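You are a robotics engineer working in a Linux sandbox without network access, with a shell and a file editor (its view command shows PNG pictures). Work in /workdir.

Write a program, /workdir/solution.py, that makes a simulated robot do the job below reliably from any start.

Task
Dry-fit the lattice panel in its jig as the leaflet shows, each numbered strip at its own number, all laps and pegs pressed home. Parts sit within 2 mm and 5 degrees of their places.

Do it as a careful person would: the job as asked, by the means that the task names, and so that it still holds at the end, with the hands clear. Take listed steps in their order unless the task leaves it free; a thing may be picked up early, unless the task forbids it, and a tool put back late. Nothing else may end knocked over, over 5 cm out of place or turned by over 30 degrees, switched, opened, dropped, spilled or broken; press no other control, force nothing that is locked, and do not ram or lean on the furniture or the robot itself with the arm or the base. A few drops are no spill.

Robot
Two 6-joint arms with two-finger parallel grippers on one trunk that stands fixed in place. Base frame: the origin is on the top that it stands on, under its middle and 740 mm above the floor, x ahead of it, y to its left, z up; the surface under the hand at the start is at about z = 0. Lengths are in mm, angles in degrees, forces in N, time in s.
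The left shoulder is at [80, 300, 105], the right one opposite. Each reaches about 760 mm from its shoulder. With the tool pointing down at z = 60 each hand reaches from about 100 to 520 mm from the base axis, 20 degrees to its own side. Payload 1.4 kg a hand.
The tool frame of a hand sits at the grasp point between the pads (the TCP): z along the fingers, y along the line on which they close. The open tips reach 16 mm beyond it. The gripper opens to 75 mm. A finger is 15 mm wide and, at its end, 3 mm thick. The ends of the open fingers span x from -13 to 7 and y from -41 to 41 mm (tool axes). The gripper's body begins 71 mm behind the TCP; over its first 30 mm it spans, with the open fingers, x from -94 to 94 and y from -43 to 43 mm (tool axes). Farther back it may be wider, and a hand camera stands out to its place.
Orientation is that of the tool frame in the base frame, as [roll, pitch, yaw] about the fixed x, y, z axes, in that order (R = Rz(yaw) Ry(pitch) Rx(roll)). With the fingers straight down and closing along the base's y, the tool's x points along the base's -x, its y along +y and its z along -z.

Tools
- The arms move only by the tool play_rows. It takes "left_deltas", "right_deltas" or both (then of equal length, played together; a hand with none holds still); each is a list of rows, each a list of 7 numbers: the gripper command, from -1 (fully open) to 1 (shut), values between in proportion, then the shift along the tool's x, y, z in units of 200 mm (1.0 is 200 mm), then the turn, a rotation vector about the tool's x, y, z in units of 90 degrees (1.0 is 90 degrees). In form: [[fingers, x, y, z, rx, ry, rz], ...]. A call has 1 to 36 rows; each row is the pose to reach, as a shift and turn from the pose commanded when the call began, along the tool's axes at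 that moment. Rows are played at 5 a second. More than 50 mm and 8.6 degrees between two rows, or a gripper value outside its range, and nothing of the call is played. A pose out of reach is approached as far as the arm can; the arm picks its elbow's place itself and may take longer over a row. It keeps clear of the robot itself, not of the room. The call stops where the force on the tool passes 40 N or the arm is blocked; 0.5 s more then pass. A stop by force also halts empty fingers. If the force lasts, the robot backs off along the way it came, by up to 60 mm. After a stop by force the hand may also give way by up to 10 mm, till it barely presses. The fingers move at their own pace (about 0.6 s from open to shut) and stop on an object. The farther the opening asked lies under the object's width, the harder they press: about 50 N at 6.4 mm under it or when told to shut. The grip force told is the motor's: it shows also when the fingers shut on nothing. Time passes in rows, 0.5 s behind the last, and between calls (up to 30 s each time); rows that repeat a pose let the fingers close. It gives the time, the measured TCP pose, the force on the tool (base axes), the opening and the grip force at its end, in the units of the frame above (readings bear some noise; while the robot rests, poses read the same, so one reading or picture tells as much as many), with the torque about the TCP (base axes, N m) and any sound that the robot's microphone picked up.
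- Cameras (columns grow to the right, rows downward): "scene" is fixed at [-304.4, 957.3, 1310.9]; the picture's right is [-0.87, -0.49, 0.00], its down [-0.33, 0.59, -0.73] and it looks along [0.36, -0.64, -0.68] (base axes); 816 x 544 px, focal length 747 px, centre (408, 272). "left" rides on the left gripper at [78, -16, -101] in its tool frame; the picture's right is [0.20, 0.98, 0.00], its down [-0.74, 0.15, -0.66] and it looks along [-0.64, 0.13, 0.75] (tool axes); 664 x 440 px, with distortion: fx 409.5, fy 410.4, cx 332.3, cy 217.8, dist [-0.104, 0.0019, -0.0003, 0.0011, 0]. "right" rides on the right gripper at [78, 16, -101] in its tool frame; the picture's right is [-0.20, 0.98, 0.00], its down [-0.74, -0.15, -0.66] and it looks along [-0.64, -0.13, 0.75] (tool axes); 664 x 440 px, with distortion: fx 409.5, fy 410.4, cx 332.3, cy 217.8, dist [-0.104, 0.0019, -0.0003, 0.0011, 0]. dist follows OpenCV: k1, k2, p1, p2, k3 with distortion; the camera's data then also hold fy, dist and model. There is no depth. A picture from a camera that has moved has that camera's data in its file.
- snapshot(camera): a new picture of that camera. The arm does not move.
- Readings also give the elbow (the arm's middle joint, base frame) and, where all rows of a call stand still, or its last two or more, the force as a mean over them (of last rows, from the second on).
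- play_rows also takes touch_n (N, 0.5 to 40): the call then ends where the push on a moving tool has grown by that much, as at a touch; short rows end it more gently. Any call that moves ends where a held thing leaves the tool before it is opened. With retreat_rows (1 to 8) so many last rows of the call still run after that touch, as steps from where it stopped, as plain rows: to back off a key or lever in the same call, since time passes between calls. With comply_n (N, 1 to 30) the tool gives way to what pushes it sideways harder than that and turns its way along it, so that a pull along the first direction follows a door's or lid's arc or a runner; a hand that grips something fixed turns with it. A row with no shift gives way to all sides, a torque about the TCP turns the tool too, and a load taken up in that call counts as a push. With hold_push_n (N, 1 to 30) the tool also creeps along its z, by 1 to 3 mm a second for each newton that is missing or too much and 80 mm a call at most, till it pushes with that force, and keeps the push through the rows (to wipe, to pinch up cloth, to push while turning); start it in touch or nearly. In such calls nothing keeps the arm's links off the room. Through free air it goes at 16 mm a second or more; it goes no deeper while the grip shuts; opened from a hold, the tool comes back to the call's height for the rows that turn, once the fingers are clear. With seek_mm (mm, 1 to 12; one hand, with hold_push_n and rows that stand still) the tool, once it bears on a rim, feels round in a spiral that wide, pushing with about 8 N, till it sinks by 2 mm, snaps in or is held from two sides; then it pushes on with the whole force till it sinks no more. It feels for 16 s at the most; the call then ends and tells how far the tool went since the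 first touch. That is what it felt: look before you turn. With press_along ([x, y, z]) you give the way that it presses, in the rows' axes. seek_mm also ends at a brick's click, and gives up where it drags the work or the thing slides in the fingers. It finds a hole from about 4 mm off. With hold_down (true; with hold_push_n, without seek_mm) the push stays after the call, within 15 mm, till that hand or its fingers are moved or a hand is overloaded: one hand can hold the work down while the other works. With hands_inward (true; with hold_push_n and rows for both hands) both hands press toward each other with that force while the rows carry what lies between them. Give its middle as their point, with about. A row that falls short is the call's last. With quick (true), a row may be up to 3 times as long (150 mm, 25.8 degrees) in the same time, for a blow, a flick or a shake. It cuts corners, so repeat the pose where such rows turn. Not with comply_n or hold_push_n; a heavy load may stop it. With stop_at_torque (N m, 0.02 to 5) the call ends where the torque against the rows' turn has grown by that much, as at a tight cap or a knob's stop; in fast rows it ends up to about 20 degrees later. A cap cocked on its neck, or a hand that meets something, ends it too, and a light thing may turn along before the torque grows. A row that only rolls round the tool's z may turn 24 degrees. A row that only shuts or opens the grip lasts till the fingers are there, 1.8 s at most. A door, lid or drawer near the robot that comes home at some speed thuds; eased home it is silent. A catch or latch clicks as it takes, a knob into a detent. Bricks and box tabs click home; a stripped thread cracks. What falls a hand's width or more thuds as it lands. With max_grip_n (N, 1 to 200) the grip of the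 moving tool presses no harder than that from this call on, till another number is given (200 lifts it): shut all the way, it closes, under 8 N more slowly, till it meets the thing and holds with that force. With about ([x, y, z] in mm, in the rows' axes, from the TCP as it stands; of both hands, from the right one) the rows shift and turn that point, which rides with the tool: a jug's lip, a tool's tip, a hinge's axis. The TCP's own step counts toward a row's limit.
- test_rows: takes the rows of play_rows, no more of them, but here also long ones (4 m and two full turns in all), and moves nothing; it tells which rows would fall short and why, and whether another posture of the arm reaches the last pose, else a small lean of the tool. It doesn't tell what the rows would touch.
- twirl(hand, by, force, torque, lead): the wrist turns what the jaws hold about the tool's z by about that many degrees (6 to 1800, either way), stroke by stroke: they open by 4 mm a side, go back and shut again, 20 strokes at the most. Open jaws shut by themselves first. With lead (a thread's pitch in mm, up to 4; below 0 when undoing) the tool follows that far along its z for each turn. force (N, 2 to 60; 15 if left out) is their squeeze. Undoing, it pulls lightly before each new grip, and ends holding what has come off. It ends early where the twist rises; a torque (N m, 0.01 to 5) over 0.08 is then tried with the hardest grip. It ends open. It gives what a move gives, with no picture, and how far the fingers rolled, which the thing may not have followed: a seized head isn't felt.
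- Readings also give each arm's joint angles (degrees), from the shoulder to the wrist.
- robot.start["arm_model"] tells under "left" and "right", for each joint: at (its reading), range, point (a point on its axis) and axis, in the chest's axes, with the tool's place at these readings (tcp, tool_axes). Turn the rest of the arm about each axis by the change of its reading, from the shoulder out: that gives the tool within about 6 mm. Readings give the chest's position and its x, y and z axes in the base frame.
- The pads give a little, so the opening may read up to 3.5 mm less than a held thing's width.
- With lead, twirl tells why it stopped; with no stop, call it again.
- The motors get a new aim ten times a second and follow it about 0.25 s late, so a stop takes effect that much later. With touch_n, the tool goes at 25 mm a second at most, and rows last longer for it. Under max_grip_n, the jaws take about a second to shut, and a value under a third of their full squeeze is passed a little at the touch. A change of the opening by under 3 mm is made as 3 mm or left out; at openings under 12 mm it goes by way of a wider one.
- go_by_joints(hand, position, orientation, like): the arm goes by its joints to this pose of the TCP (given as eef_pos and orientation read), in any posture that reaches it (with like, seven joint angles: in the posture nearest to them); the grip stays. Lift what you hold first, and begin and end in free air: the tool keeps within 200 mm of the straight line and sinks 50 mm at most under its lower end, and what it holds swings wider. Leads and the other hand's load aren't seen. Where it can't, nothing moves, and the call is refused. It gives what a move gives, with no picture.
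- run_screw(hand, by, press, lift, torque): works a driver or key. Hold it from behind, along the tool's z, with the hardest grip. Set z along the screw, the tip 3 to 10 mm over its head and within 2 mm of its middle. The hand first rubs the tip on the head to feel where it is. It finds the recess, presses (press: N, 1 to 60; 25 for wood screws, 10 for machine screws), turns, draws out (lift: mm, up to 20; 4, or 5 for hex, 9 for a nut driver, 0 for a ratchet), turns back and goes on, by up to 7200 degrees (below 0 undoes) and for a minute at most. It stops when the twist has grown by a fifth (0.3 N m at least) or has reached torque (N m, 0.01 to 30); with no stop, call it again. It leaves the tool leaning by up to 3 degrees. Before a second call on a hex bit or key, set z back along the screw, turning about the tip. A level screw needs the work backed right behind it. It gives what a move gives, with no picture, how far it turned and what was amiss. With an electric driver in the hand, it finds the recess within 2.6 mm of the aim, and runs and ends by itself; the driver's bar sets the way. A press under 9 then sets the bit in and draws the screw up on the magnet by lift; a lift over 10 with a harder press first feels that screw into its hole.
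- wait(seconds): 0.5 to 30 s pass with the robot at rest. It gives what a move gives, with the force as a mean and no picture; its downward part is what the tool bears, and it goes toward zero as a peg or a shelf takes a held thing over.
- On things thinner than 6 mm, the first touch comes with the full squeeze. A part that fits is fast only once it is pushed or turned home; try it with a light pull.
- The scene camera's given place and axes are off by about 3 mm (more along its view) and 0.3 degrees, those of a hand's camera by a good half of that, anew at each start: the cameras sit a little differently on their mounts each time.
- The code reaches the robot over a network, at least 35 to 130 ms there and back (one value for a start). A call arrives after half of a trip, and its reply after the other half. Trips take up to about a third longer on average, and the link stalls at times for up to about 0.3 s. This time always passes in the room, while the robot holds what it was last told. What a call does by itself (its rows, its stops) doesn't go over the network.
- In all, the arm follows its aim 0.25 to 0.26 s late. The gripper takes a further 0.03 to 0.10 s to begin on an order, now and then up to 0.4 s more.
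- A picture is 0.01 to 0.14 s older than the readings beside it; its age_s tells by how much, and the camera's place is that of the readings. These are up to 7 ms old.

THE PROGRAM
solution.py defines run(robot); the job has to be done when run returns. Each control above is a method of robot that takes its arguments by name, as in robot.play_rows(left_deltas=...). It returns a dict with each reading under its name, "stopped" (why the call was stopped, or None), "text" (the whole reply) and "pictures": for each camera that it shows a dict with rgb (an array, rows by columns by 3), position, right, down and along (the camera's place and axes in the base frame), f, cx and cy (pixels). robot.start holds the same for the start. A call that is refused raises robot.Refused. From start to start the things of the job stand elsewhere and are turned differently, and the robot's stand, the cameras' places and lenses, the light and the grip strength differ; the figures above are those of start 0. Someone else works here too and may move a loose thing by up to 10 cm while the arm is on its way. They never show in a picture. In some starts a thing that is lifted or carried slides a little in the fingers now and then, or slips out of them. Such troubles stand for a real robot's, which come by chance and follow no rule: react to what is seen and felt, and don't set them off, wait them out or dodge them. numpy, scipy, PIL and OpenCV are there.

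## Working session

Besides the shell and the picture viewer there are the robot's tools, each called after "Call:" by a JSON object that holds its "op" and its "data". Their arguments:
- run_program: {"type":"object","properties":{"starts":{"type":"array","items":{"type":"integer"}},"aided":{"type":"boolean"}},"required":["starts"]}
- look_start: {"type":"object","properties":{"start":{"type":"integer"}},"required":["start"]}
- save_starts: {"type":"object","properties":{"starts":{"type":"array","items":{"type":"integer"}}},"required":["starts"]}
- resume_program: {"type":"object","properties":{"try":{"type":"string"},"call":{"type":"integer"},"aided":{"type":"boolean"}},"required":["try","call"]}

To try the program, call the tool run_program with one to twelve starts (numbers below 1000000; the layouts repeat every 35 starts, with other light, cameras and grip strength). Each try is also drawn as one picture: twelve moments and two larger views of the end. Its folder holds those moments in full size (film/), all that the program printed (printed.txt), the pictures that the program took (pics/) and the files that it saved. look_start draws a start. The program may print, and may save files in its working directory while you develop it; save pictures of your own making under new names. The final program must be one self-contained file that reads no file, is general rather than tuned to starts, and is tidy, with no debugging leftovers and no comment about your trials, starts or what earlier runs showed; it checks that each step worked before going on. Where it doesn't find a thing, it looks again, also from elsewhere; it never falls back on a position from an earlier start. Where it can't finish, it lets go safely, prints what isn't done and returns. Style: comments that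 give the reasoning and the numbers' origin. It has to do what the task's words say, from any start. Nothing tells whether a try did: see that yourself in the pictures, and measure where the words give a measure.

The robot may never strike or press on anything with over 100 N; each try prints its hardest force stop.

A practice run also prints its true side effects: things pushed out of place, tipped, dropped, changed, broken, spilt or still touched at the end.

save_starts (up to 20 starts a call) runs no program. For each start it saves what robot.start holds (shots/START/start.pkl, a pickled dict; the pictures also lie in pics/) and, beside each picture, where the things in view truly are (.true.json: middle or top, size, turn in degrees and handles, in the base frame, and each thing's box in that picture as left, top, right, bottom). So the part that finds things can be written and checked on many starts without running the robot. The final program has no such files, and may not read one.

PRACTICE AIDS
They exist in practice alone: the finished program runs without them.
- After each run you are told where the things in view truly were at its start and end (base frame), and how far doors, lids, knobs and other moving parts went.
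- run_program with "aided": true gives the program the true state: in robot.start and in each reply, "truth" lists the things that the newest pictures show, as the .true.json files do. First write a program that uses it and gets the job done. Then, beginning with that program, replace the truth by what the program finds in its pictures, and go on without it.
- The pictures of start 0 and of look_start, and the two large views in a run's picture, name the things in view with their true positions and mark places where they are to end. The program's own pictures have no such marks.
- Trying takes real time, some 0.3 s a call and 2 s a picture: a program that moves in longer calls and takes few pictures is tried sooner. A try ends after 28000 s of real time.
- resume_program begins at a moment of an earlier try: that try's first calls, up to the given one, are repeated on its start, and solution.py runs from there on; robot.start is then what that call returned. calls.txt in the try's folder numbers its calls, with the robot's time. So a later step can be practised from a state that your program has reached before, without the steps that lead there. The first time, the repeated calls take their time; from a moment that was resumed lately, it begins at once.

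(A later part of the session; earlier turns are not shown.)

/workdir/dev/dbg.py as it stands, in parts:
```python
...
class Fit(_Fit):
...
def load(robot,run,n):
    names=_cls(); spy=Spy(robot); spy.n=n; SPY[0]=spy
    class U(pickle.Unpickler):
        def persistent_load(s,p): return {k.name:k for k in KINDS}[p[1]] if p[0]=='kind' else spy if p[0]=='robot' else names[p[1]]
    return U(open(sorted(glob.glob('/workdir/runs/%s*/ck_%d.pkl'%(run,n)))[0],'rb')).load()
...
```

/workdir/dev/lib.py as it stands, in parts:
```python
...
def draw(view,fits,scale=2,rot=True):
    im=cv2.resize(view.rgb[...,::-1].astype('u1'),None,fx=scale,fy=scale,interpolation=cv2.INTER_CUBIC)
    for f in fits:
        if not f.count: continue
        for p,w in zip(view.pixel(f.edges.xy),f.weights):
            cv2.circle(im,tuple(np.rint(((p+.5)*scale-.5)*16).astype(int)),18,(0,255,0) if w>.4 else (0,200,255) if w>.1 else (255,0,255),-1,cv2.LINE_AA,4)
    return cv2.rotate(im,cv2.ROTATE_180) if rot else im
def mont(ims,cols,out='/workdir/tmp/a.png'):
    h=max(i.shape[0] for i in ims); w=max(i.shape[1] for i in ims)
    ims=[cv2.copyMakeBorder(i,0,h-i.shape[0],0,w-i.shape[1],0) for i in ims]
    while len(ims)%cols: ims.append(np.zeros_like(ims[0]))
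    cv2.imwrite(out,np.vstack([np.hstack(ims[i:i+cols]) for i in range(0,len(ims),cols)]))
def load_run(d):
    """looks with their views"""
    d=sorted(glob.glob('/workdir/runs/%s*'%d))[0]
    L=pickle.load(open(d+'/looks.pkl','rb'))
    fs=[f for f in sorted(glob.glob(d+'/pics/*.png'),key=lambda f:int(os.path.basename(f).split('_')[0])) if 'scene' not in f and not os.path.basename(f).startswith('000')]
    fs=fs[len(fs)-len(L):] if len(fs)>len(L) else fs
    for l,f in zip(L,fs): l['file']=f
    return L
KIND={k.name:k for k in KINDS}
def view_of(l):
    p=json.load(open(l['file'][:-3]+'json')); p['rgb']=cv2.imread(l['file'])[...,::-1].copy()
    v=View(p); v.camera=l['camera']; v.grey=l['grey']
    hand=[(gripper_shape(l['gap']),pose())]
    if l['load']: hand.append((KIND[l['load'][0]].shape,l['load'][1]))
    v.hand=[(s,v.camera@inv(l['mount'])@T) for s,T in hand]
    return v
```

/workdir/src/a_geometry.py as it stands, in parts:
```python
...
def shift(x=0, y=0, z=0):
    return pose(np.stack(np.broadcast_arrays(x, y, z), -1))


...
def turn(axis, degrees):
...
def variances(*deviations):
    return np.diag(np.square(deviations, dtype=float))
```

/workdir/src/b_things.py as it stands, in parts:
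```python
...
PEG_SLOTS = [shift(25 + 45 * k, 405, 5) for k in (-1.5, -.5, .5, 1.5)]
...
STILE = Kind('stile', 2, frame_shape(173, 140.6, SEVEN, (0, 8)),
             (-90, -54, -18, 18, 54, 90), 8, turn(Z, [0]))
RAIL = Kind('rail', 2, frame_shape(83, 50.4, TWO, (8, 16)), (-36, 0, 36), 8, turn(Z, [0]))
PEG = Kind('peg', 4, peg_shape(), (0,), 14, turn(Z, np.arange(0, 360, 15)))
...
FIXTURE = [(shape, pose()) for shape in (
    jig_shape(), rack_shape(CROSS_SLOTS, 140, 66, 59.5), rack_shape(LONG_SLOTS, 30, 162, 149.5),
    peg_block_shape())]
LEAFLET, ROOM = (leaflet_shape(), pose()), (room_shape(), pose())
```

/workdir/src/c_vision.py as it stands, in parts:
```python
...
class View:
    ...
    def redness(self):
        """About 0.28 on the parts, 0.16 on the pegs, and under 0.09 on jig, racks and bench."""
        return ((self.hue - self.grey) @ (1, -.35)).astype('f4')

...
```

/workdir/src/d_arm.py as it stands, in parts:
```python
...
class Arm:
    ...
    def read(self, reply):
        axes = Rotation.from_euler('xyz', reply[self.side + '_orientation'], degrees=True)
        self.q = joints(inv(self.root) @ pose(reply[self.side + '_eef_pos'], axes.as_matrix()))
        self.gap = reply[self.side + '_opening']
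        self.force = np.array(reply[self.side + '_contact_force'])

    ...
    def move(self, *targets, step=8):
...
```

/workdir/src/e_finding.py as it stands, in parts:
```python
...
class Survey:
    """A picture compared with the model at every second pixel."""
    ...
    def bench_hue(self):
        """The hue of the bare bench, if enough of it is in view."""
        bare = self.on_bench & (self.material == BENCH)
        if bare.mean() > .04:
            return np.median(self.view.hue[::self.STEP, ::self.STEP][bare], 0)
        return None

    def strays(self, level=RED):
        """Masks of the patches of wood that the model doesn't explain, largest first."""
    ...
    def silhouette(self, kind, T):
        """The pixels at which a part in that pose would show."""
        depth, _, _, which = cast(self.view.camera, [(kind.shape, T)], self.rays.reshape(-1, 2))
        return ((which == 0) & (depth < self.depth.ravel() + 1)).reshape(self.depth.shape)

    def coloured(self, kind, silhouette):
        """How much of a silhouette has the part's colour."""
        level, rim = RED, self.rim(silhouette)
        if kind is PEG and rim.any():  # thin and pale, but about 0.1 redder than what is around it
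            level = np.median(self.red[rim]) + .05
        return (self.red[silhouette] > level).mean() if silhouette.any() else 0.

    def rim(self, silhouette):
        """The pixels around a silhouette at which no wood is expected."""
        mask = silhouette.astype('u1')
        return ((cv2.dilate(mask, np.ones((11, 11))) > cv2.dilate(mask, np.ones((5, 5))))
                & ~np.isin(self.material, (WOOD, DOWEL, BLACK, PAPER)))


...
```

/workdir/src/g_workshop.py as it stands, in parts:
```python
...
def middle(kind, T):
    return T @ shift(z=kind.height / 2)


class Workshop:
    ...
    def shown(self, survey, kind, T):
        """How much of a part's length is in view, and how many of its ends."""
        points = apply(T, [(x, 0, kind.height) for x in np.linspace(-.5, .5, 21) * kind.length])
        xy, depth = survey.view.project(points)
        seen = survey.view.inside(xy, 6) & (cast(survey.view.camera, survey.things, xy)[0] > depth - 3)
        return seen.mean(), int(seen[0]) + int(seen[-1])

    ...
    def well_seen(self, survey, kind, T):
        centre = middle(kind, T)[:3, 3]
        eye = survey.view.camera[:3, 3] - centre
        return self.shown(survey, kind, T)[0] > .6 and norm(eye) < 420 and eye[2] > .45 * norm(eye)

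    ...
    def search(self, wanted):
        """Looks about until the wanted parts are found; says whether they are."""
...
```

```bash
cd /workdir && cat src/e_finding.py src/c_vision.py
```

```text
# ------------------------------------------------------------------------------------------------
# Finding the jig and the parts in a picture
# ------------------------------------------------------------------------------------------------

RED = .18          # halfway between the redness of the parts and that of everything else
STOCK = [(kind.shape, slot) for kind, slots in SLOTS.items() for slot in slots]


def find_jig(view):
    """The jig's pose in the base frame from a scene picture, or None."""
    cell, half = 5, 100  # a plan of the bench in cells of 5 mm, and the template's half size
    xs, ys = np.arange(-700, 1200, cell), np.arange(-1100, 1100, cell)
    plan = np.stack(np.broadcast_arrays(xs[:, None], ys, FLOOR), -1)
    xy = view.project(plan)[0]
    seen = view.inside(xy)
    # Most of what lies before the robot is bare bench.
    before = seen & (np.abs(plan[..., 0] - 250) < 300) & (np.abs(plan[..., 1]) < 450)
    view.grey = np.median(view.sample(view.hue, xy)[before], 0)
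    yellow = (view.sample(view.yellowness(), xy).clip(0, .35) * seen).astype('f4')
    cells = np.stack(np.meshgrid(*[np.arange(-half, half + 1)] * 2, indexing='ij'), -1)
    above = shift(z=1e5) @ turn(X, 180)
    material = cast(above, FIXTURE, cells.reshape(-1, 2) * (1, -1) * cell / 1e5)[1]
    template = np.select([material == PINE, material == PLY], [1, .45]).reshape(cells.shape[:2])
    template = (template - cv2.GaussianBlur(template, (0, 0), 6)).astype('f4')
    found = []
    for yaw in range(0, 360, 3):
        turned = cv2.warpAffine(template, cv2.getRotationMatrix2D((half, half), yaw, 1),
                                template.shape)
        _, score, _, (j, i) = cv2.minMaxLoc(cv2.matchTemplate(yellow, turned, cv2.TM_CCORR))
        found.append((score, xs[i + half], ys[j + half], yaw))
    _, x, y, yaw = max(found)
    jig = shift(x, y) @ turn(Z, yaw)
    view.camera = inv(jig) @ view.told
    fit = Fit(view, FIXTURE, STOCK + [LEAFLET], pose(), variances(5, 5, 2, .2, .2, 1.5))
    if fit.share < .25:
        return None
    view.camera = inv(fit.move) @ view.camera
    return jig @ fit.move


class Survey:
    """A picture compared with the model at every second pixel."""

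    STEP = 2

    def __init__(self, view, things):
        self.view, self.things = view, things + view.hand
        self.rays = view.grid(self.STEP)
        depth, material, _, which = cast(view.camera, self.things, self.rays.reshape(-1, 2))
        self.depth, self.material, self.which = (a.reshape(self.rays.shape[:2])
                                                 for a in (depth, material, which))
        self.points = apply(view.camera, np.dstack([self.rays * self.depth[..., None], self.depth]))
        x0, x1, y0, y1 = BENCH_AREA
        self.on_bench = ((self.points[..., :2] > (x0, y0))
                         & (self.points[..., :2] < (x1, y1))).all(-1)
        self.red = view.redness()[::self.STEP, ::self.STEP]

    def bench_hue(self):
        """The hue of the bare bench, if enough of it is in view."""
        bare = self.on_bench & (self.material == BENCH)
        if bare.mean() > .04:
            return np.median(self.view.hue[::self.STEP, ::self.STEP][bare], 0)
        return None

    def strays(self, level=RED):
        """Masks of the patches of wood that the model doesn't explain, largest first."""
        explained = np.isin(self.material, (WOOD, DOWEL, BLACK, PAPER)).astype('u1')
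        explained = cv2.dilate(explained, np.ones((3, 3))) > 0
        bright = self.view.ycc[::self.STEP, ::self.STEP, 0] > 15
        wood = (self.red > level) & bright & self.on_bench & ~explained
        # The white tallies and the dark notches would cut a strip into pieces.
        size = int(9 * self.view.f / np.median(self.depth) / self.STEP) * 2 + 1
        joined = cv2.morphologyEx(wood.astype('u1'), cv2.MORPH_CLOSE, np.ones((min(size, 9),) * 2))
        count, labels = cv2.connectedComponents(joined)
        area = (self.depth * self.STEP / self.view.f) ** 2  # of a pixel, in square mm
        areas = np.bincount(labels[wood], area[wood], count)
        return [wood & (labels == k) for k in np.argsort(-areas) if k and areas[k] > 120]

    def outline(self, patch, z):
        """A patch laid on the plane at z: its middle with x along it, its length and width."""
        points = self.view.on_plane(self.rays[patch], z)
        weights = self.depth[patch] ** 3
        along = np.linalg.eigh(np.cov(points[:, :2].T, aweights=weights))[1][:, 1]
        frame = turn(Z, np.degrees(np.arctan2(along[1], along[0])))
        low, high = np.percentile(apply(inv(frame), points), (.3, 99.7), axis=0)
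        return frame @ pose((low + high) / 2), *(high - low)[:2]

    def silhouette(self, kind, T):
        """The pixels at which a part in that pose would show."""
        depth, _, _, which = cast(self.view.camera, [(kind.shape, T)], self.rays.reshape(-1, 2))
        return ((which == 0) & (depth < self.depth.ravel() + 1)).reshape(self.depth.shape)

    def coloured(self, kind, silhouette):
        """How much of a silhouette has the part's colour."""
        level, rim = RED, self.rim(silhouette)
        if kind is PEG and rim.any():  # thin and pale, but about 0.1 redder than what is around it
            level = np.median(self.red[rim]) + .05
        return (self.red[silhouette] > level).mean() if silhouette.any() else 0.

    def rim(self, silhouette):
        """The pixels around a silhouette at which no wood is expected."""
        mask = silhouette.astype('u1')
        return ((cv2.dilate(mask, np.ones((11, 11))) > cv2.dilate(mask, np.ones((5, 5))))
                & ~np.isin(self.material, (WOOD, DOWEL, BLACK, PAPER)))


def tally_scores(view, T, others):
    """How well 1 to 7 white bars fit the top of a cross strip; None if it doesn't show well."""
    along = np.arange(-14, 14.1, .25)
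    points = apply(T, np.stack(np.broadcast_arrays(along, [[-1.5], [0], [1.5]], CROSS.height), -1))
    xy, depth = view.project(points)
    hidden = cast(view.camera, others, xy.reshape(-1, 2))[0] < depth.ravel() - 1
    pixels = norm(view.pixel(xy[1, -1]) - view.pixel(xy[1, 0])) / 28  # per mm along the strip
    steep = view.camera[2, 3] - points[1, 56, 2] > .5 * norm(view.camera[:3, 3] - points[1, 56])
    if hidden.any() or not view.inside(xy).all() or pixels * TALLY < 4 or not steep:
        return None
    profile = view.sample(view.rgb, xy)[..., 2].mean(0)  # white stands out most in blue
    scores = []
    for number in NUMBER_Y:
        bars = TALLY * (np.arange(number) - (number - 1) / 2)
        # The strip may be a millimetre off along itself; two would turn a bar into a gap.
        trials = [np.exp(-(along[:, None] - bars - slip) ** 2 / (2 * .8 ** 2)).sum(1)
                  for slip in np.arange(-1, 1.1, .25)]
        scores.append(max(np.corrcoef(profile, trial)[0, 1] for trial in trials))
    return np.array(scores)


# ------------------------------------------------------------------------------------------------
# Pictures: casting rays at the model, and fitting its edges to those in a picture.
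# A "thing" is a pair (shape, pose); "xy" is a ray's direction in the camera's axes, at z = 1.
# ------------------------------------------------------------------------------------------------

LUMA = np.array([.299, .587, .114])
# Brightness and two colour differences; those are weighted up as wood differs mainly in hue.
YCC = np.array([LUMA, 3 * ((1, 0, 0) - LUMA), 2 * ((0, 0, 1) - LUMA)])
TONES = COLOURS @ YCC.T
RANDOM = np.random.default_rng(0)


class View:
    """One picture. told: the camera's pose as reported; camera: its best known world pose."""

    def __init__(self, picture):
        self.rgb = picture['rgb'].astype('f4')
        self.ycc = cv2.transform(self.rgb, YCC)
        self.f = picture['f']
        self.size = np.array(self.rgb.shape[1::-1])
        self.matrix = np.array([[self.f, 0, picture['cx']],
                                [0, picture.get('fy', self.f), picture['cy']], [0, 0, 1]])
        self.dist = np.array(picture.get('dist', np.zeros(5)), float)
        axes = np.array([picture['right'], picture['down'], picture['along']]).T
        self.told = self.camera = pose(picture['position'], Rotation.from_matrix(axes).as_matrix())
        self.hand = []  # the gripper and what it holds, where they show in the picture
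        soft = np.log(cv2.GaussianBlur(self.rgb, (0, 0), .7) + 4)
        self.hue = soft[..., :2] - soft[..., 1:]  # log of red / green and of green / blue
        self.grey = np.zeros(2)                   # the hue that the grey bench has here

    def pixel(self, xy):
        x, y = xy[..., 0], xy[..., 1]
        k1, k2, p1, p2 = self.dist[:4]
        r2 = np.minimum(x * x + y * y, 2.5)  # the polynomial folds back far outside the picture
        radial = 1 + k1 * r2 + k2 * r2 * r2
        bent = np.stack([x * radial + 2 * p1 * x * y + p2 * (r2 + 2 * x * x),
                         y * radial + 2 * p2 * x * y + p1 * (r2 + 2 * y * y)], -1)
        return bent * self.matrix.diagonal()[:2] + self.matrix[:2, 2]

    def inside(self, xy, border=3):
        pixel = self.pixel(xy)
        return ((pixel >= border) & (pixel <= self.size - 1 - border)).all(-1)

    def project(self, points):
        local = apply(inv(self.camera), points)
        return local[..., :2] / np.maximum(local[..., 2:], 1), local[..., 2]

    def grid(self, step):
        """The rays of every step-th pixel, as rows by columns."""
        pixels = np.stack(np.meshgrid(*(np.arange(0., n, step) for n in self.size)), -1)
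        rays = cv2.undistortPoints(pixels.reshape(-1, 1, 2), self.matrix, self.dist)
        return rays.reshape(pixels.shape)

    def sample(self, image, xy):
        """The image's values along rays that are given as rows by columns."""
        return cv2.remap(image, self.pixel(xy).astype('f4'), None, cv2.INTER_CUBIC,
                         borderMode=cv2.BORDER_REPLICATE)

    def redness(self):
        """About 0.28 on the parts, 0.16 on the pegs, and under 0.09 on jig, racks and bench."""
        return ((self.hue - self.grey) @ (1, -.35)).astype('f4')

    def yellowness(self):
        """About 0.35 on pine, 0.15 on plywood, and 0 on the bench."""
        return ((self.hue - self.grey) @ (-.35, 1)).astype('f4')

    def on_plane(self, xy, z):
        rays = np.c_[xy, np.ones(len(xy))] @ self.camera[:3, :3].T
        return self.camera[:3, 3] + rays * (z - self.camera[2, 3]) / np.minimum(rays[:, 2:], -1e-3)


def cast(camera, things, xy, shrink=0.):
    """For each ray: depth, material, how far the face points up, and which thing it meets."""
    rays = np.c_[xy, np.ones(len(xy))]
    depth = -(camera[2, 3] + shrink) / np.minimum(rays @ camera[2, :3], -1e-3)
    material, up, which = np.full(len(xy), BENCH), np.ones(len(xy)), np.full(len(xy), -1)
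    world = inv(camera)

    def near(corners, x, y):
        if corners[:, 2].max() < 5:
            return np.zeros(0, int)
        spots = corners[:, :2] / np.maximum(corners[:, 2:], 1)
        low, high = spots.min(0), spots.max(0)
        return np.flatnonzero((x >= low[0]) & (x <= high[0]) & (y >= low[1]) & (y <= high[1]))

    for number, (shape, T) in enumerate(things):
        M = world @ T
        subset = near(apply(M, shape.corners), rays[:, 0], rays[:, 1])
        if not len(subset):
            continue
        eye, x, y, local = inv(M)[:3, 3], rays[subset, 0], rays[subset, 1], rays[subset] @ M[:3, :3]
        for corners, planes, stuff in shape.pieces:
            j = near(apply(M, corners), x, y)
            if not len(j):
                continue
            slope = planes[:, :3] @ local[j].T
            slope[np.abs(slope) < 1e-9] = 1e-9
            t = -(planes[:, :3] @ eye + planes[:, 3] + shrink)[:, None] / slope
            entries = np.where(slope < 0, t, -1e9)
            entry, leave = entries.max(0), np.where(slope > 0, t, 1e9).min(0)
            hit = (entry < leave) & (entry > 0) & (entry < depth[subset[j]])
            i = subset[j[hit]]
            depth[i], material[i], which[i] = entry[hit], stuff, number
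            up[i] = planes[entries[:, hit].argmax(0), :3] @ T[2, :3]
    return depth, material, up, which


def heights_of(things, points):
    """How high the things reach over some points."""
    far = 1e6
    xy = points.reshape(-1, 3)[:, :2] * (1, -1) / far
    return far - cast(shift(z=far) @ turn(X, 180), things, xy)[0]


class Edges:
    """The points on a group's edges that should show, with the colour step across each."""

    def __init__(self, view, group, others, limit=900):
        camera, things = view.camera, group + others
        rows = np.vstack([np.c_[apply(T, shape.edges[:, :3]), shape.edges[:, 3:6] @ T[:3, :3].T,
                                shape.edges[:, 6]] for shape, T in group])
        xy, depth = view.project(rows[:, :3])
        along = rows[:, 3:6] @ camera[:3, :3]
        along = along[:, :2] - xy * along[:, 2:]
        keep = np.flatnonzero((depth > 30) & view.inside(xy, 4) & (norm(along, axis=1) > .25))
        keep = keep[cast(camera, things, xy[keep], .15)[0] > depth[keep]]
        rows, xy, depth, along = rows[keep], xy[keep], depth[keep], along[keep]
        along /= norm(along, axis=1, keepdims=True)
        across = along[:, ::-1] * (-1, 1)

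        # Paint the model at four spots across the edge. Light comes from above, so upright faces
        # are about half as bright. Only a clear step with nothing else close to it is of use.
        spots = xy[:, None] + np.array([-2.6, -.7, .7, 2.6])[:, None] / view.f * across[:, None]
        behind, material, up, _ = (a.reshape(-1, 4)
                                   for a in cast(camera, things, spots.reshape(-1, 2)))
        tone = TONES[material] * (.48 + .52 * up.clip(0, 1))[..., None]
        mark = rows[:, 6].astype(int)
        tone[mark >= 0, :2] = TONES[mark[mark >= 0], None]
        steps = np.diff(tone, axis=1) / ((tone[:, 1:, :1] + tone[:, :-1, :1]) / 2 + 10)
        size = norm(steps, axis=2)
        keep = np.flatnonzero((size[:, 1] > .3) & (size[:, ::2].max(1, initial=0) < .2)
                              & (behind.min(1, initial=1e9) > depth - 12))
        if len(keep) > limit:
            keep = keep[np.linspace(0, len(keep) - 1, limit).astype(int)]
        self.view, self.count = view, len(keep)
        self.points, self.xy, self.depth = rows[keep, :3], xy[keep], depth[keep]
        self.along, self.across = along[keep], across[keep]
        self.step, self.thin = steps[keep, 1], mark[keep] == INK

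    def jacobian(self, frame):
        """Pixels that each point moves across its edge for a twist of the group about frame."""
        gradient = np.c_[self.across, -(self.across * self.xy).sum(1)]
        gradient = gradient * (self.view.f / self.depth[:, None]) @ self.view.camera[:3, :3].T
        gradient = gradient @ frame[:3, :3]
        return np.c_[gradient, np.radians(np.cross(apply(inv(frame), self.points), gradient))]

    def search(self, reach):
        """For each point, the four best fitting steps within reach: score and offset (pixels)."""
        view = self.view
        offsets = np.arange(-reach - 3, reach + 4)
        rays = self.xy[:, None] + offsets[:, None] * self.across[:, None] / view.f
        line = sum(view.sample(view.ycc, rays + t * self.along[:, None] / view.f)
                   for t in (-1, 0, 1)) / 3
        change = line[:, 4:] - line[:, :-4]  # the cameras blur colour more than brightness
        change[..., 0] = line[:, 3:-1, 0] - line[:, 1:-3, 0]
        change[self.thin] = ((line[:, 4:] + line[:, :-4]) / 2 - line[:, 2:-2])[self.thin]
        level = np.maximum(line[:, 3:-1, 0] + line[:, 1:-3, 0], 0) / 2 + 10
        wanted = self.step.copy()
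        wanted[self.thin, 1:] = 0
        wanted /= norm(wanted, axis=1, keepdims=True) + 1e-9
        response = np.einsum('nkc,nc->nk', change, wanted)
        agreement = (response / (norm(change, axis=2) + .1)).clip(0, 1) ** 3
        strength = (response / level - .04) / (.3 * norm(self.step, axis=1, keepdims=True))
        a, b, c = response[:, :-2], response[:, 1:-1], response[:, 2:]
        score = ((b >= a) & (b > c) & view.inside(rays[:, 3:-3], 2)) * \
            (strength.clip(0, 1) * agreement)[:, 1:-1]
        offset = offsets[3:-3] + ((c - a) / (2 * np.maximum(2 * b - a - c, 1e-4))).clip(-.5, .5)
        best = np.argsort(-score, axis=1)[:, :4]
        return np.take_along_axis(score, best, 1), np.take_along_axis(offset, best, 1)


class Fit:
    """The twist x about frame that lays a rigid group of things on the picture.

    prior: the covariance that x has beforehand. information: what the picture tells about x.
    share: how many of the count edge points were found, from 0 to about 0.85.
    """

    def __init__(self, view, group, others, frame, prior):
        self.x, self.information, self.share, self.count = np.zeros(6), np.zeros((6, 6)), 0., 0
        self.move = pose()
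        for first in (True, False, False):
            edges = Edges(view, [(shape, self.move @ T) for shape, T in group], others)
            if edges.count < 8:
                self.share = self.count = 0
                return
            self.improve(edges, edges.jacobian(frame @ twist(self.x)), prior, first)
            self.move = frame @ twist(self.x) @ inv(frame)

    def improve(self, edges, J, prior, first):
        spread = np.percentile(np.sqrt(np.einsum('ni,ij,nj->n', J, prior, J)), 80)
        reach = int(np.clip(2.5 * spread, 4, 70)) if first else 4
        score, offset = edges.search(reach)
        guesses, widths = np.zeros((1, 6)), (1.5, 1, .7, .7)
        if reach > 4:
            # Notches and tallies repeat, so the nearest edge may be the wrong one: draw many
            # twists from the prior, and follow up those that bring most points near an edge.
            guesses = RANDOM.multivariate_normal(np.zeros(6), prior, 80 * reach)
            guesses[0] = 0
            bins = np.arange(-reach - 8, reach + 9)
            nearness = (score[..., None] * np.exp(-(offset[..., None] - bins) ** 2 / 18)).max(1)
            index = (np.rint(guesses @ J.T).astype(int) - bins[0]).clip(0, len(bins) - 1)
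            guesses = guesses[np.argsort(-nearness[np.arange(len(J)), index].sum(1))[:24]]
            widths = (4, 3, 3, 2, 2, 1.5, 1.5, 1, 1, .7)
        # Neighbouring points err alike: all together count as 40 at most, of 0.5 pixels each.
        noise, firmness = .25 * max(1, edges.count / 40), np.linalg.inv(prior)
        for width in widths:
            misses = offset - (guesses @ J.T)[..., None]
            weights = score * np.exp(-misses ** 2 / (2 * width ** 2))
            best = weights.argmax(2)[..., None]
            weights, misses = (np.take_along_axis(a, best, 2)[..., 0] for a in (weights, misses))
            information = (J.T * weights[:, None]) @ J / noise
            pull = (weights * misses) @ J / noise - (self.x + guesses) @ firmness
            guesses = guesses + np.linalg.solve(information + firmness, pull[..., None])[..., 0]
        unlikely = np.einsum('hi,ij,hj->h', self.x + guesses, firmness, self.x + guesses)
        best = np.argmax(weights.sum(1) - 2 * noise * unlikely)
        self.x = untwist(twist(self.x) @ twist(guesses[best]))
        self.information, self.edges, self.weights = information[best], edges, weights[best]
        self.share, self.count = weights[best].mean(), edges.count
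```

```bash
cd /workdir && cat src/a_geometry.py src/b_things.py
```

```text
"""Dry-fits the lattice panel: stiles, rails, pegs, numbered cross strips, long strips.

Lengths are in mm, angles in degrees, forces in N. The world frame is the jig's: its origin lies
on the bench under the jig's middle, y runs along the stiles toward number 1, and z is up.
"""
import itertools

import cv2
import numpy as np
from scipy.optimize import linear_sum_assignment
from scipy.spatial import ConvexHull
from scipy.spatial.transform import Rotation

# ------------------------------------------------------------------------------------------------
# Poses (4 x 4 matrices; all helpers also take stacks of them)
# ------------------------------------------------------------------------------------------------

X, Y, Z = range(3)
norm = np.linalg.norm


def pose(place=(0, 0, 0), axes=np.eye(3)):
    place = np.asarray(place, float)
    T = np.zeros(np.broadcast_shapes(place.shape[:-1], np.shape(axes)[:-2]) + (4, 4))
    T[..., :3, :3], T[..., :3, 3], T[..., 3, 3] = axes, place, 1
    return T


def shift(x=0, y=0, z=0):
    return pose(np.stack(np.broadcast_arrays(x, y, z), -1))


def up(T, height):
    return shift(z=height) @ T


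def turn(axis, degrees):
    c, s = np.cos(np.radians(degrees)), np.sin(np.radians(degrees))
    i, j = (axis + 1) % 3, (axis + 2) % 3
    T = np.zeros(np.shape(c) + (4, 4))
    T[..., i, i], T[..., i, j], T[..., j, i], T[..., j, j] = c, -s, s, c
    T[..., axis, axis] = T[..., 3, 3] = 1
    return T


def inv(T):
    axes = np.swapaxes(T[..., :3, :3], -1, -2)
    return pose(-(axes @ T[..., :3, 3:])[..., 0], axes)


def apply(T, points):
    """Maps points (N x 3) by a pose, or by each pose of a stack."""
    moved = np.asarray(points, float) @ np.swapaxes(T[..., :3, :3], -1, -2)
    return moved + (T[:3, 3] if T.ndim == 2 else T[..., None, :3, 3])


def twist(x):
    """The pose of a shift x[:3] and a rotation vector x[3:]."""
    x = np.asarray(x, float)
    axes = Rotation.from_rotvec(np.radians(x[..., 3:]).reshape(-1, 3)).as_matrix()
    return pose(x[..., :3], axes.reshape(x.shape[:-1] + (3, 3)))


def untwist(T):
    vector = Rotation.from_matrix(T[..., :3, :3].reshape(-1, 3, 3)).as_rotvec(degrees=True)
    return np.concatenate([T[..., :3, 3], vector.reshape(T.shape[:-2] + (3,))], -1)


def variances(*deviations):
    return np.diag(np.square(deviations, dtype=float))


# ------------------------------------------------------------------------------------------------
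# The kit and the room. All sizes were measured in pictures from the robot's cameras.
# ------------------------------------------------------------------------------------------------

BENCH, PINE, PLY, WOOD, DOWEL, INK, STEEL, HOLE, BLACK, PAPER = range(10)
COLOURS = np.array([(100, 104, 102), (178, 152, 88), (182, 165, 128), (135, 90, 68),
                    (160, 120, 82), (100, 84, 40), (125, 125, 112), (45, 30, 24), (50, 50, 48),
                    (170, 170, 160)], float)

PITCH = 36        # of the lattice
TALLY = 3.7       # from one tally bar to the next, on the jig and on the strips
FLOOR = 12        # the jig's floor
FENCE = 18        # top of its fences
FRAME = 28        # top of stiles and rails in the jig
POCKET = (83.5, 173.5)
BENCH_AREA = (-395, 425, -600, 600)


class Shape:
    """Convex pieces to draw, points on their edges to measure, and blocks to keep clear of."""

    def __init__(self):
        self.pieces, self.blocks = [], []
        self.corners = np.zeros((0, 3))
        self.edges = np.zeros((0, 7))  # point, direction, material if it outlines a flat mark

    def hull(self, corners, material):
        corners = np.asarray(corners, float)
        planes = np.unique(ConvexHull(corners).equations.round(6), axis=0)
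        self.pieces.append((corners, planes, material))
        self.corners = np.vstack([self.corners, corners])

    def line(self, a, b, step=3.1, mark=-1):
        a, b = np.array(a, float), np.array(b, float)
        count = max(1, round(norm(b - a) / step))
        rows = [np.r_[a + (b - a) * (k + .5) / count, (b - a) / norm(b - a), mark]
                for k in range(count)]
        self.edges = np.vstack([self.edges, rows])

    def loft(self, rings, material, step=3.1):
        """A convex piece through polygons of equally many corners."""
        self.hull(np.vstack(rings), material)
        for ring in rings:
            for a, b in zip(ring, np.roll(ring, 1, 0)):
                self.line(a, b, step)
        for lower, upper in zip(rings, rings[1:]):
            for a, b in zip(lower, upper):
                self.line(a, b, step)

    def box(self, xs, ys, zs, material, step=3.1):
        outline = [(xs[0], ys[0]), (xs[1], ys[0]), (xs[1], ys[1]), (xs[0], ys[1])]
        self.loft([[(x, y, z) for x, y in outline] for z in zs], material, step)

    def disc(self, x, y, z, radius, material):
        rim = circle(radius, z) + (x, y, 0)
        for a, b in zip(rim, np.roll(rim, 1, 0)):
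            self.line(b, a, mark=material)


def circle(radius, z):
    angles = np.radians(np.arange(0, 360, 30))
    return np.c_[radius * 1.02 * np.cos(angles), radius * 1.02 * np.sin(angles), np.full(12, z)]


def lands(half, cuts, width):
    """The stretches of -half..half that are left between cuts of that width."""
    ends = [-half] + [cut + side * width / 2 for cut in cuts for side in (-1, 1)] + [half]
    return list(zip(ends[::2], ends[1::2]))


def block(xs, ys, zs):
    """An obstacle: pose of its middle, half sizes, and a radius that it is blown up by."""
    return pose(np.mean([xs, ys, zs], 1)), np.ptp([xs, ys, zs], axis=1) / 2, 0


def capsule(a, b, radius):
    a, b = np.array(a, float), np.array(b, float)
    axes = np.linalg.svd((b - a)[None])[2].T
    return pose((a + b) / 2, axes), np.array([norm(b - a) / 2, 0, 0]), radius


NUMBER_Y = {n: (4 - n) * PITCH for n in range(1, 8)}
CROSS_SLOTS = [shift(25 + 41 * k, 290, 7) @ turn(Z, 90) for k in range(-3, 4)]
LONG_SLOTS = [shift(170 + 19 * k, 0, 7) @ turn(Z, 90) for k in (-1, 1)]
PEG_SLOTS = [shift(25 + 45 * k, 405, 5) for k in (-1.5, -.5, .5, 1.5)]
CORNERS = [shift(x, y, FLOOR) for y in (-157, 157) for x in (67, -67)]


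def jig_shape():
    shape = Shape()
    base = (-111.5, 111.5), (-189.5, 189.5), (0, FLOOR)
    shape.box(*base, PLY, 6)
    shape.blocks.append(block(*base))
    for side in (-1, 1):
        for axis, outer, half in ((X, 109.5, 187.5), (Y, 187.5, POCKET[X])):
            inner = POCKET[axis]  # with a lead-in chamfer, 1.6 wide and 2.1 high
            profile = np.array([(inner, FLOOR), (outer, FLOOR), (outer, FENCE),
                                (inner + 1.6, FENCE), (inner, FENCE - 2.1)]) * (side, 1)
            shape.loft([np.insert(profile, 1 - axis, end, 1) for end in (-half, half)], PINE, 5)
            spans = [(side * inner, side * outer), (-half, half)][::1 - 2 * axis]
            shape.blocks.append(block(*spans, (FLOOR, FENCE)))
        for y in (-165.2, 165.2):
            shape.disc(side * 97.5, y, FENCE, 3.6, STEEL)
        for number, middle in NUMBER_Y.items():
            for y in middle + TALLY * (np.arange(number) - (number - 1) / 2):
                shape.line((side * 87, y, FENCE), (side * 92, y, FENCE), 2.5, INK)
    return shape


def rack_shape(slots, half_x, half_y, half_slot):
    """A board of 12 mm with slots along y, 7.5 wide and 5 deep."""
    shape = Shape()
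    x, y = np.mean(slots, 0)[:2, 3]
    xs = (x - half_x, x + half_x)
    shape.box(xs, (y - half_y, y + half_y), (0, 7), PINE, 6)
    shape.blocks.append(block(xs, (y - half_y, y + half_y), (0, 12)))
    for a, b in lands(half_x, [slot[0, 3] - x for slot in slots], 7.5):
        shape.box((x + a, x + b), (y - half_slot, y + half_slot), (7, 12), PINE, 6)
    for side in (-1, 1):
        shape.box(xs, (y + side * half_slot, y + side * half_y), (7, 12), PINE, 6)
    return shape


def peg_block_shape():
    shape = Shape()
    spans = (-65, 115), (389, 421), (0, 16)
    shape.box(*spans, PINE, 4)
    shape.blocks.append(block(*spans))
    return shape


def leaflet_shape():
    """The leaflet leans back behind the long strips. It only hides things and is in the way."""
    shape = Shape()
    shape.hull([(x, y, z) for x, z in ((212, 0), (390, 260), (425, 260), (425, 0))
                for y in (-220, 220)], PAPER)
    face = shift(215) @ turn(Y, 36) @ shift(60, 0, 150)
    shape.blocks.append((face, np.array([60, 218, 155]), 0))
    return shape


def room_shape():
    shape = Shape()
    far = (-2000, 2000)
    shape.blocks = [block((428, 900), far, far),                # the wall behind the leaflet
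                    block(far, (-1200, -608), far),             # the wall beside the loose parts
                    block((-220, 430), (625, 1500), (0, 50)),   # the kit on the next table
                    block((200, 430), (690, 1500), (0, 260))]   # and its leaflet
    return shape


def frame_shape(half, shoulder, notches, lap):
    """A stile or rail: 32 x 16, notches 7 deep on its +y side, a half lap at each end."""
    shape = Shape()
    shape.box((-shoulder, shoulder), (-16, 9), (0, 16), WOOD)
    for xs in lands(shoulder, notches, 7.2):
        shape.box(xs, (9, 16), (0, 16), WOOD)
    for side in (-1, 1):
        shape.box((side * shoulder, side * half), (-16, 16), lap, WOOD)
        shape.disc(side * (half - 16), 0, lap[1], 4.1, HOLE)
    return shape


def strip_shape(half, notches, back, teeth):
    """A strip of 6 x 18 on edge: unbroken over the heights of back, notched over those of teeth."""
    shape = Shape()
    shape.box((-half, half), (-3, 3), back, WOOD)
    for xs in lands(half, notches, 6.8):
        shape.box(xs, (-3, 3), teeth, WOOD)
    return shape


def peg_shape():
    shape = Shape()
    shape.loft([circle(2.8, 0), circle(4, 1.5), circle(4, 33.5), circle(2.8, 35)], DOWEL)
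    return shape


class Kind:
    """A kind of part. Its frame lies under its middle, with x along its length.

    holds: where along x the fingers find unbroken sides; depth: how far down they may reach
    before a rack or fence is in the way; alike: the turns that leave the part as it was.
    """

    def __init__(self, name, count, shape, holds, depth, alike):
        self.name, self.count, self.shape = name, count, shape
        self.holds, self.depth, self.alike = holds, depth, alike
        self.length, self.width, self.height = np.ptp(shape.corners, axis=0)
        self.weight = 5.5e-6 * self.length * self.width * self.height  # hardwood, less the notches
        shape.blocks.append(block(*zip(shape.corners.min(0), shape.corners.max(0))))


SEVEN, TWO = sorted(NUMBER_Y.values()), (-PITCH / 2, PITCH / 2)
STILE = Kind('stile', 2, frame_shape(173, 140.6, SEVEN, (0, 8)),
             (-90, -54, -18, 18, 54, 90), 8, turn(Z, [0]))
RAIL = Kind('rail', 2, frame_shape(83, 50.4, TWO, (8, 16)), (-36, 0, 36), 8, turn(Z, [0]))
PEG = Kind('peg', 4, peg_shape(), (0,), 14, turn(Z, np.arange(0, 360, 15)))
CROSS = Kind('cross strip', 7, strip_shape(57.5, TWO, (0, 8.7), (8.7, 18)),
             (-34, -5, 0, 5, 34), 10.5, turn(Z, [0, 180]))
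LONG = Kind('long strip', 2, strip_shape(147.5, SEVEN, (9.3, 18), (0, 9.3)),
            (-90, -54, -18, 18, 54, 90), 10.5, turn(Z, [0, 180]))
KINDS = (STILE, RAIL, PEG, CROSS, LONG)
SLOTS = {CROSS: CROSS_SLOTS, LONG: LONG_SLOTS, PEG: PEG_SLOTS}

FIXTURE = [(shape, pose()) for shape in (
    jig_shape(), rack_shape(CROSS_SLOTS, 140, 66, 59.5), rack_shape(LONG_SLOTS, 30, 162, 149.5),
    peg_block_shape())]
LEAFLET, ROOM = (leaflet_shape(), pose()), (room_shape(), pose())
```

```bash
cd /workdir && cat > tmp/m1.py <<'E'
exec(open('/workdir/dev/lib.py').read())
for s in (2,5,7,8,9,10,12,13,21,23):
    L=pickle.load(open('runs/027_start%d/looks.pkl'%s,'rb'))
    import re
    n=int(re.search(r'ck (\d+)',open('runs/027_start%d/log.txt'%s).read()).group(1))
    l=[l for l in L if l['n']>n][0]
    print(s,n,'missing',[k for k,p,f in l['parts'] if p is None])
for run,ns in (('027_start9',None),('027_start10',None),('027_start2',None)):
    L=load_run(run); print(run)
    k=0
    for l in L[:45]:
        v=view_of(l)
        things=FIXTURE+[LEAFLET]+[(KIND[k].shape,p) for k,p,f in l['parts'] if p is not None and k!='peg']
        sv=Survey(v,things); g=sv.bench_hue()
        if g is not None: v.grey=g; sv.red=v.redness()[::2,::2]
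        out=[]
        for slot in PEG_SLOTS:
            if Workshop.well_seen(Workshop.__new__(Workshop),sv,PEG,slot):
                fit=Fit(v,[(PEG.shape,slot)],sv.things,middle(PEG,slot),variances(.3,.4,.4,.3,.3,.3))
                sil=sv.silhouette(PEG,fit.move@slot)
                out.append('%.2f/%d c%.2f r%.2f (%.2f %.2f)'%(fit.share,fit.count,sv.coloured(PEG,sil),sv.coloured(STILE,sv.rim(sil)),np.median(sv.red[sil]),np.median(sv.red[sv.rim(sil)])))
            else: out.append('-')
        if out!=['-']*4: print(l['n'],l['side'],l['anchored'],out)
E
OMP_NUM_THREADS=1 python3 tmp/m1.py
```

```text
2 102 missing ['peg']
5 46 missing []
7 115 missing ['rail']
8 65 missing []
9 122 missing ['peg', 'peg']
10 113 missing ['peg', 'peg']
12 66 missing []
13 37 missing []
21 65 missing []
23 63 missing []
027_start9
9 left True ['0.53/21 c0.86 r0.00 (0.13 0.04)', '-', '-', '-']
12 left True ['0.76/35 c0.81 r0.00 (0.13 0.03)', '-', '-', '-']
14 left True ['-', '-', '0.70/31 c0.84 r0.00 (0.14 0.04)', '0.73/30 c0.82 r0.00 (0.14 0.04)']
17 left True ['-', '-', '-', '0.44/12 c0.63 r0.00 (0.12 0.05)']
027_start10
8 left True ['-', '0.75/35 c0.86 r0.00 (0.14 0.04)', '0.79/42 c0.89 r0.00 (0.14 0.04)', '0.77/36 c0.87 r0.00 (0.15 0.03)']
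10 left True ['0.35/16 c0.82 r0.00 (0.12 0.04)', '-', '-', '-']
44 left True ['0.00/0 c0.84 r0.00 (0.12 0.04)', '0.00/0 c0.84 r0.00 (0.13 0.06)', '0.00/0 c0.96 r0.00 (0.13 0.04)', '0.55/21 c0.83 r0.00 (0.14 0.04)']
54 left True ['0.00/0 c0.88 r0.00 (0.12 0.04)', '-', '0.31/14 c0.81 r0.00 (0.14 0.05)', '0.37/22 c0.90 r0.00 (0.15 0.04)']
027_start2
9 left True ['-', '0.75/34 c0.84 r0.00 (0.14 0.05)', '-', '-']
11 left True ['0.58/26 c0.75 r0.00 (0.12 0.05)', '0.55/30 c0.79 r0.00 (0.13 0.05)', '0.69/35 c0.85 r0.00 (0.15 0.05)', '0.77/34 c0.94 r0.00 (0.16 0.04)']
18 left True ['0.00/0 c0.88 r0.00 (0.13 0.06)', '-', '-', '-']
44 left True ['-', '0.69/36 c0.85 r0.00 (0.13 0.04)', '0.77/39 c0.89 r0.00 (0.14 0.04)', '-']
51 left True ['-', '0.28/23 c0.81 r0.00 (0.14 0.06)', '0.40/22 c0.79 r0.00 (0.13 0.06)', '0.65/30 c0.85 r0.00 (0.15 0.05)']
```

```bash
cd /workdir && cat > tmp/m2.py <<'E'
exec(open('/workdir/dev/lib.py').read())
L=load_run('027_start7'); T0=shift(33,-414,0)@turn(Z,-19); ims=[]
w=Workshop.__new__(Workshop)
for l in L[:60]:
    v=view_of(l)
    things=FIXTURE+[LEAFLET]+[(KIND[k].shape,p) for k,p,f in l['parts'] if p is not None]
    sv=Survey(v,things); g=sv.bench_hue()
    if g is not None: v.grey=g; sv.red=v.redness()[::2,::2]
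    sh=w.shown(sv,RAIL,T0)
    if sh[0]>.3:
        fit=Fit(v,[(RAIL.shape,T0)],sv.things,middle(RAIL,T0),variances(5,5,1,.3,.3,2)); sil=sv.silhouette(RAIL,fit.move@T0)
        print(l['n'],l['anchored'],sh,fit.x,round(fit.share,2),fit.count,sv.coloured(RAIL,sil),sv.coloured(RAIL,sv.rim(sil)),len(sv.strays()))
        ims.append(draw(v,[fit],1))
mont(ims[:4],2)
E
OMP_NUM_THREADS=1 python3 tmp/m2.py
```

```text
37 True (np.float64(0.5238095238095238), 2) [ 0.48 -0.65  1.09 -0.31 -0.22 -0.12] 0.81 118 0.9745879120879121 0.0 4
39 True (np.float64(0.7619047619047619), 1) [ 1.71 -0.5   3.03 -0.12 -0.34 -0.22] 0.74 147 0.9895287958115183 0.0 3
48 False (np.float64(0.8571428571428571), 1) [-0.1  -0.62  1.15 -0.28 -0.16 -0.29] 0.76 186 0.9788967049241022 0.0 2
54 False (np.float64(0.6666666666666666), 2) [-0.13  0.53  1.91 -0.21 -0.2  -0.21] 0.74 198 0.9842022116903634 0.0 3
117 True (np.float64(0.3333333333333333), 1) [ 1.06 -1.7  -0.5  -0.43 -0.24 -0.32] 0.78 103 0.9860821155184412 0.0 1
124 True (np.float64(0.38095238095238093), 1) [ 1.05 -1.64 -0.29 -0.49 -0.31 -0.25] 0.8 112 0.9841752891052952 0.0 1
141 True (np.float64(0.8571428571428571), 1) [-0.82 -1.47  1.72 -0.4  -0.32 -0.44] 0.79 189 0.9836126629422719 0.0 1
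148 True (np.float64(1.0), 2) [-0.21 -1.44  2.26 -0.48 -0.41 -0.24] 0.79 214 0.9833211143695014 0.0 1
159 False (np.float64(0.5238095238095238), 1) [-0.19 -1.63  0.78 -0.44 -0.17 -0.88] 0.78 124 0.9840255591054313 0.0 1
169 False (np.float64(0.47619047619047616), 1) [ 0.19 -1.42  1.06 -0.36 -0.31 -0.77] 0.75 117 0.981604820805582 0.0 1
176 False (np.float64(0.5238095238095238), 1) [-0.34 -2.39  0.94 -0.36 -0.22 -0.96] 0.77 127 0.9828207259628706 0.0 1
178 False (np.float64(0.38095238095238093), 0) [ 1.05 -1.56  1.41 -0.43 -0.02 -0.99] 0.74 76 0.9843242209902504 0.0035419126328217238 1
196 True (np.float64(0.5238095238095238), 1) [-0.15 -3.18  1.01 -0.01  0.03 -1.71] 0.84 84 0.990052844264843 0.0 1
205 False (np.float64(0.5714285714285714), 1) [ 1.68 -8.68  1.35 -0.43 -0.09  1.54] 0.77 134 0.9837638376383764 0.0 1
216 False (np.float64(0.5714285714285714), 1) [ 1.32 -8.26  1.38  0.35 -0.01  1.71] 0.7 123 0.9877618263120734 0.0 1
229 True (np.float64(0.42857142857142855), 1) [ 2.17 -8.29  0.04 -0.14 -0.2   1.66] 0.78 50 0.9848336594911937 0.0 1
236 False (np.float64(0.42857142857142855), 1) [ 2.46 -7.73  0.48 -0.13 -0.29  1.66] 0.76 49 0.989817564700891 0.0 1
```

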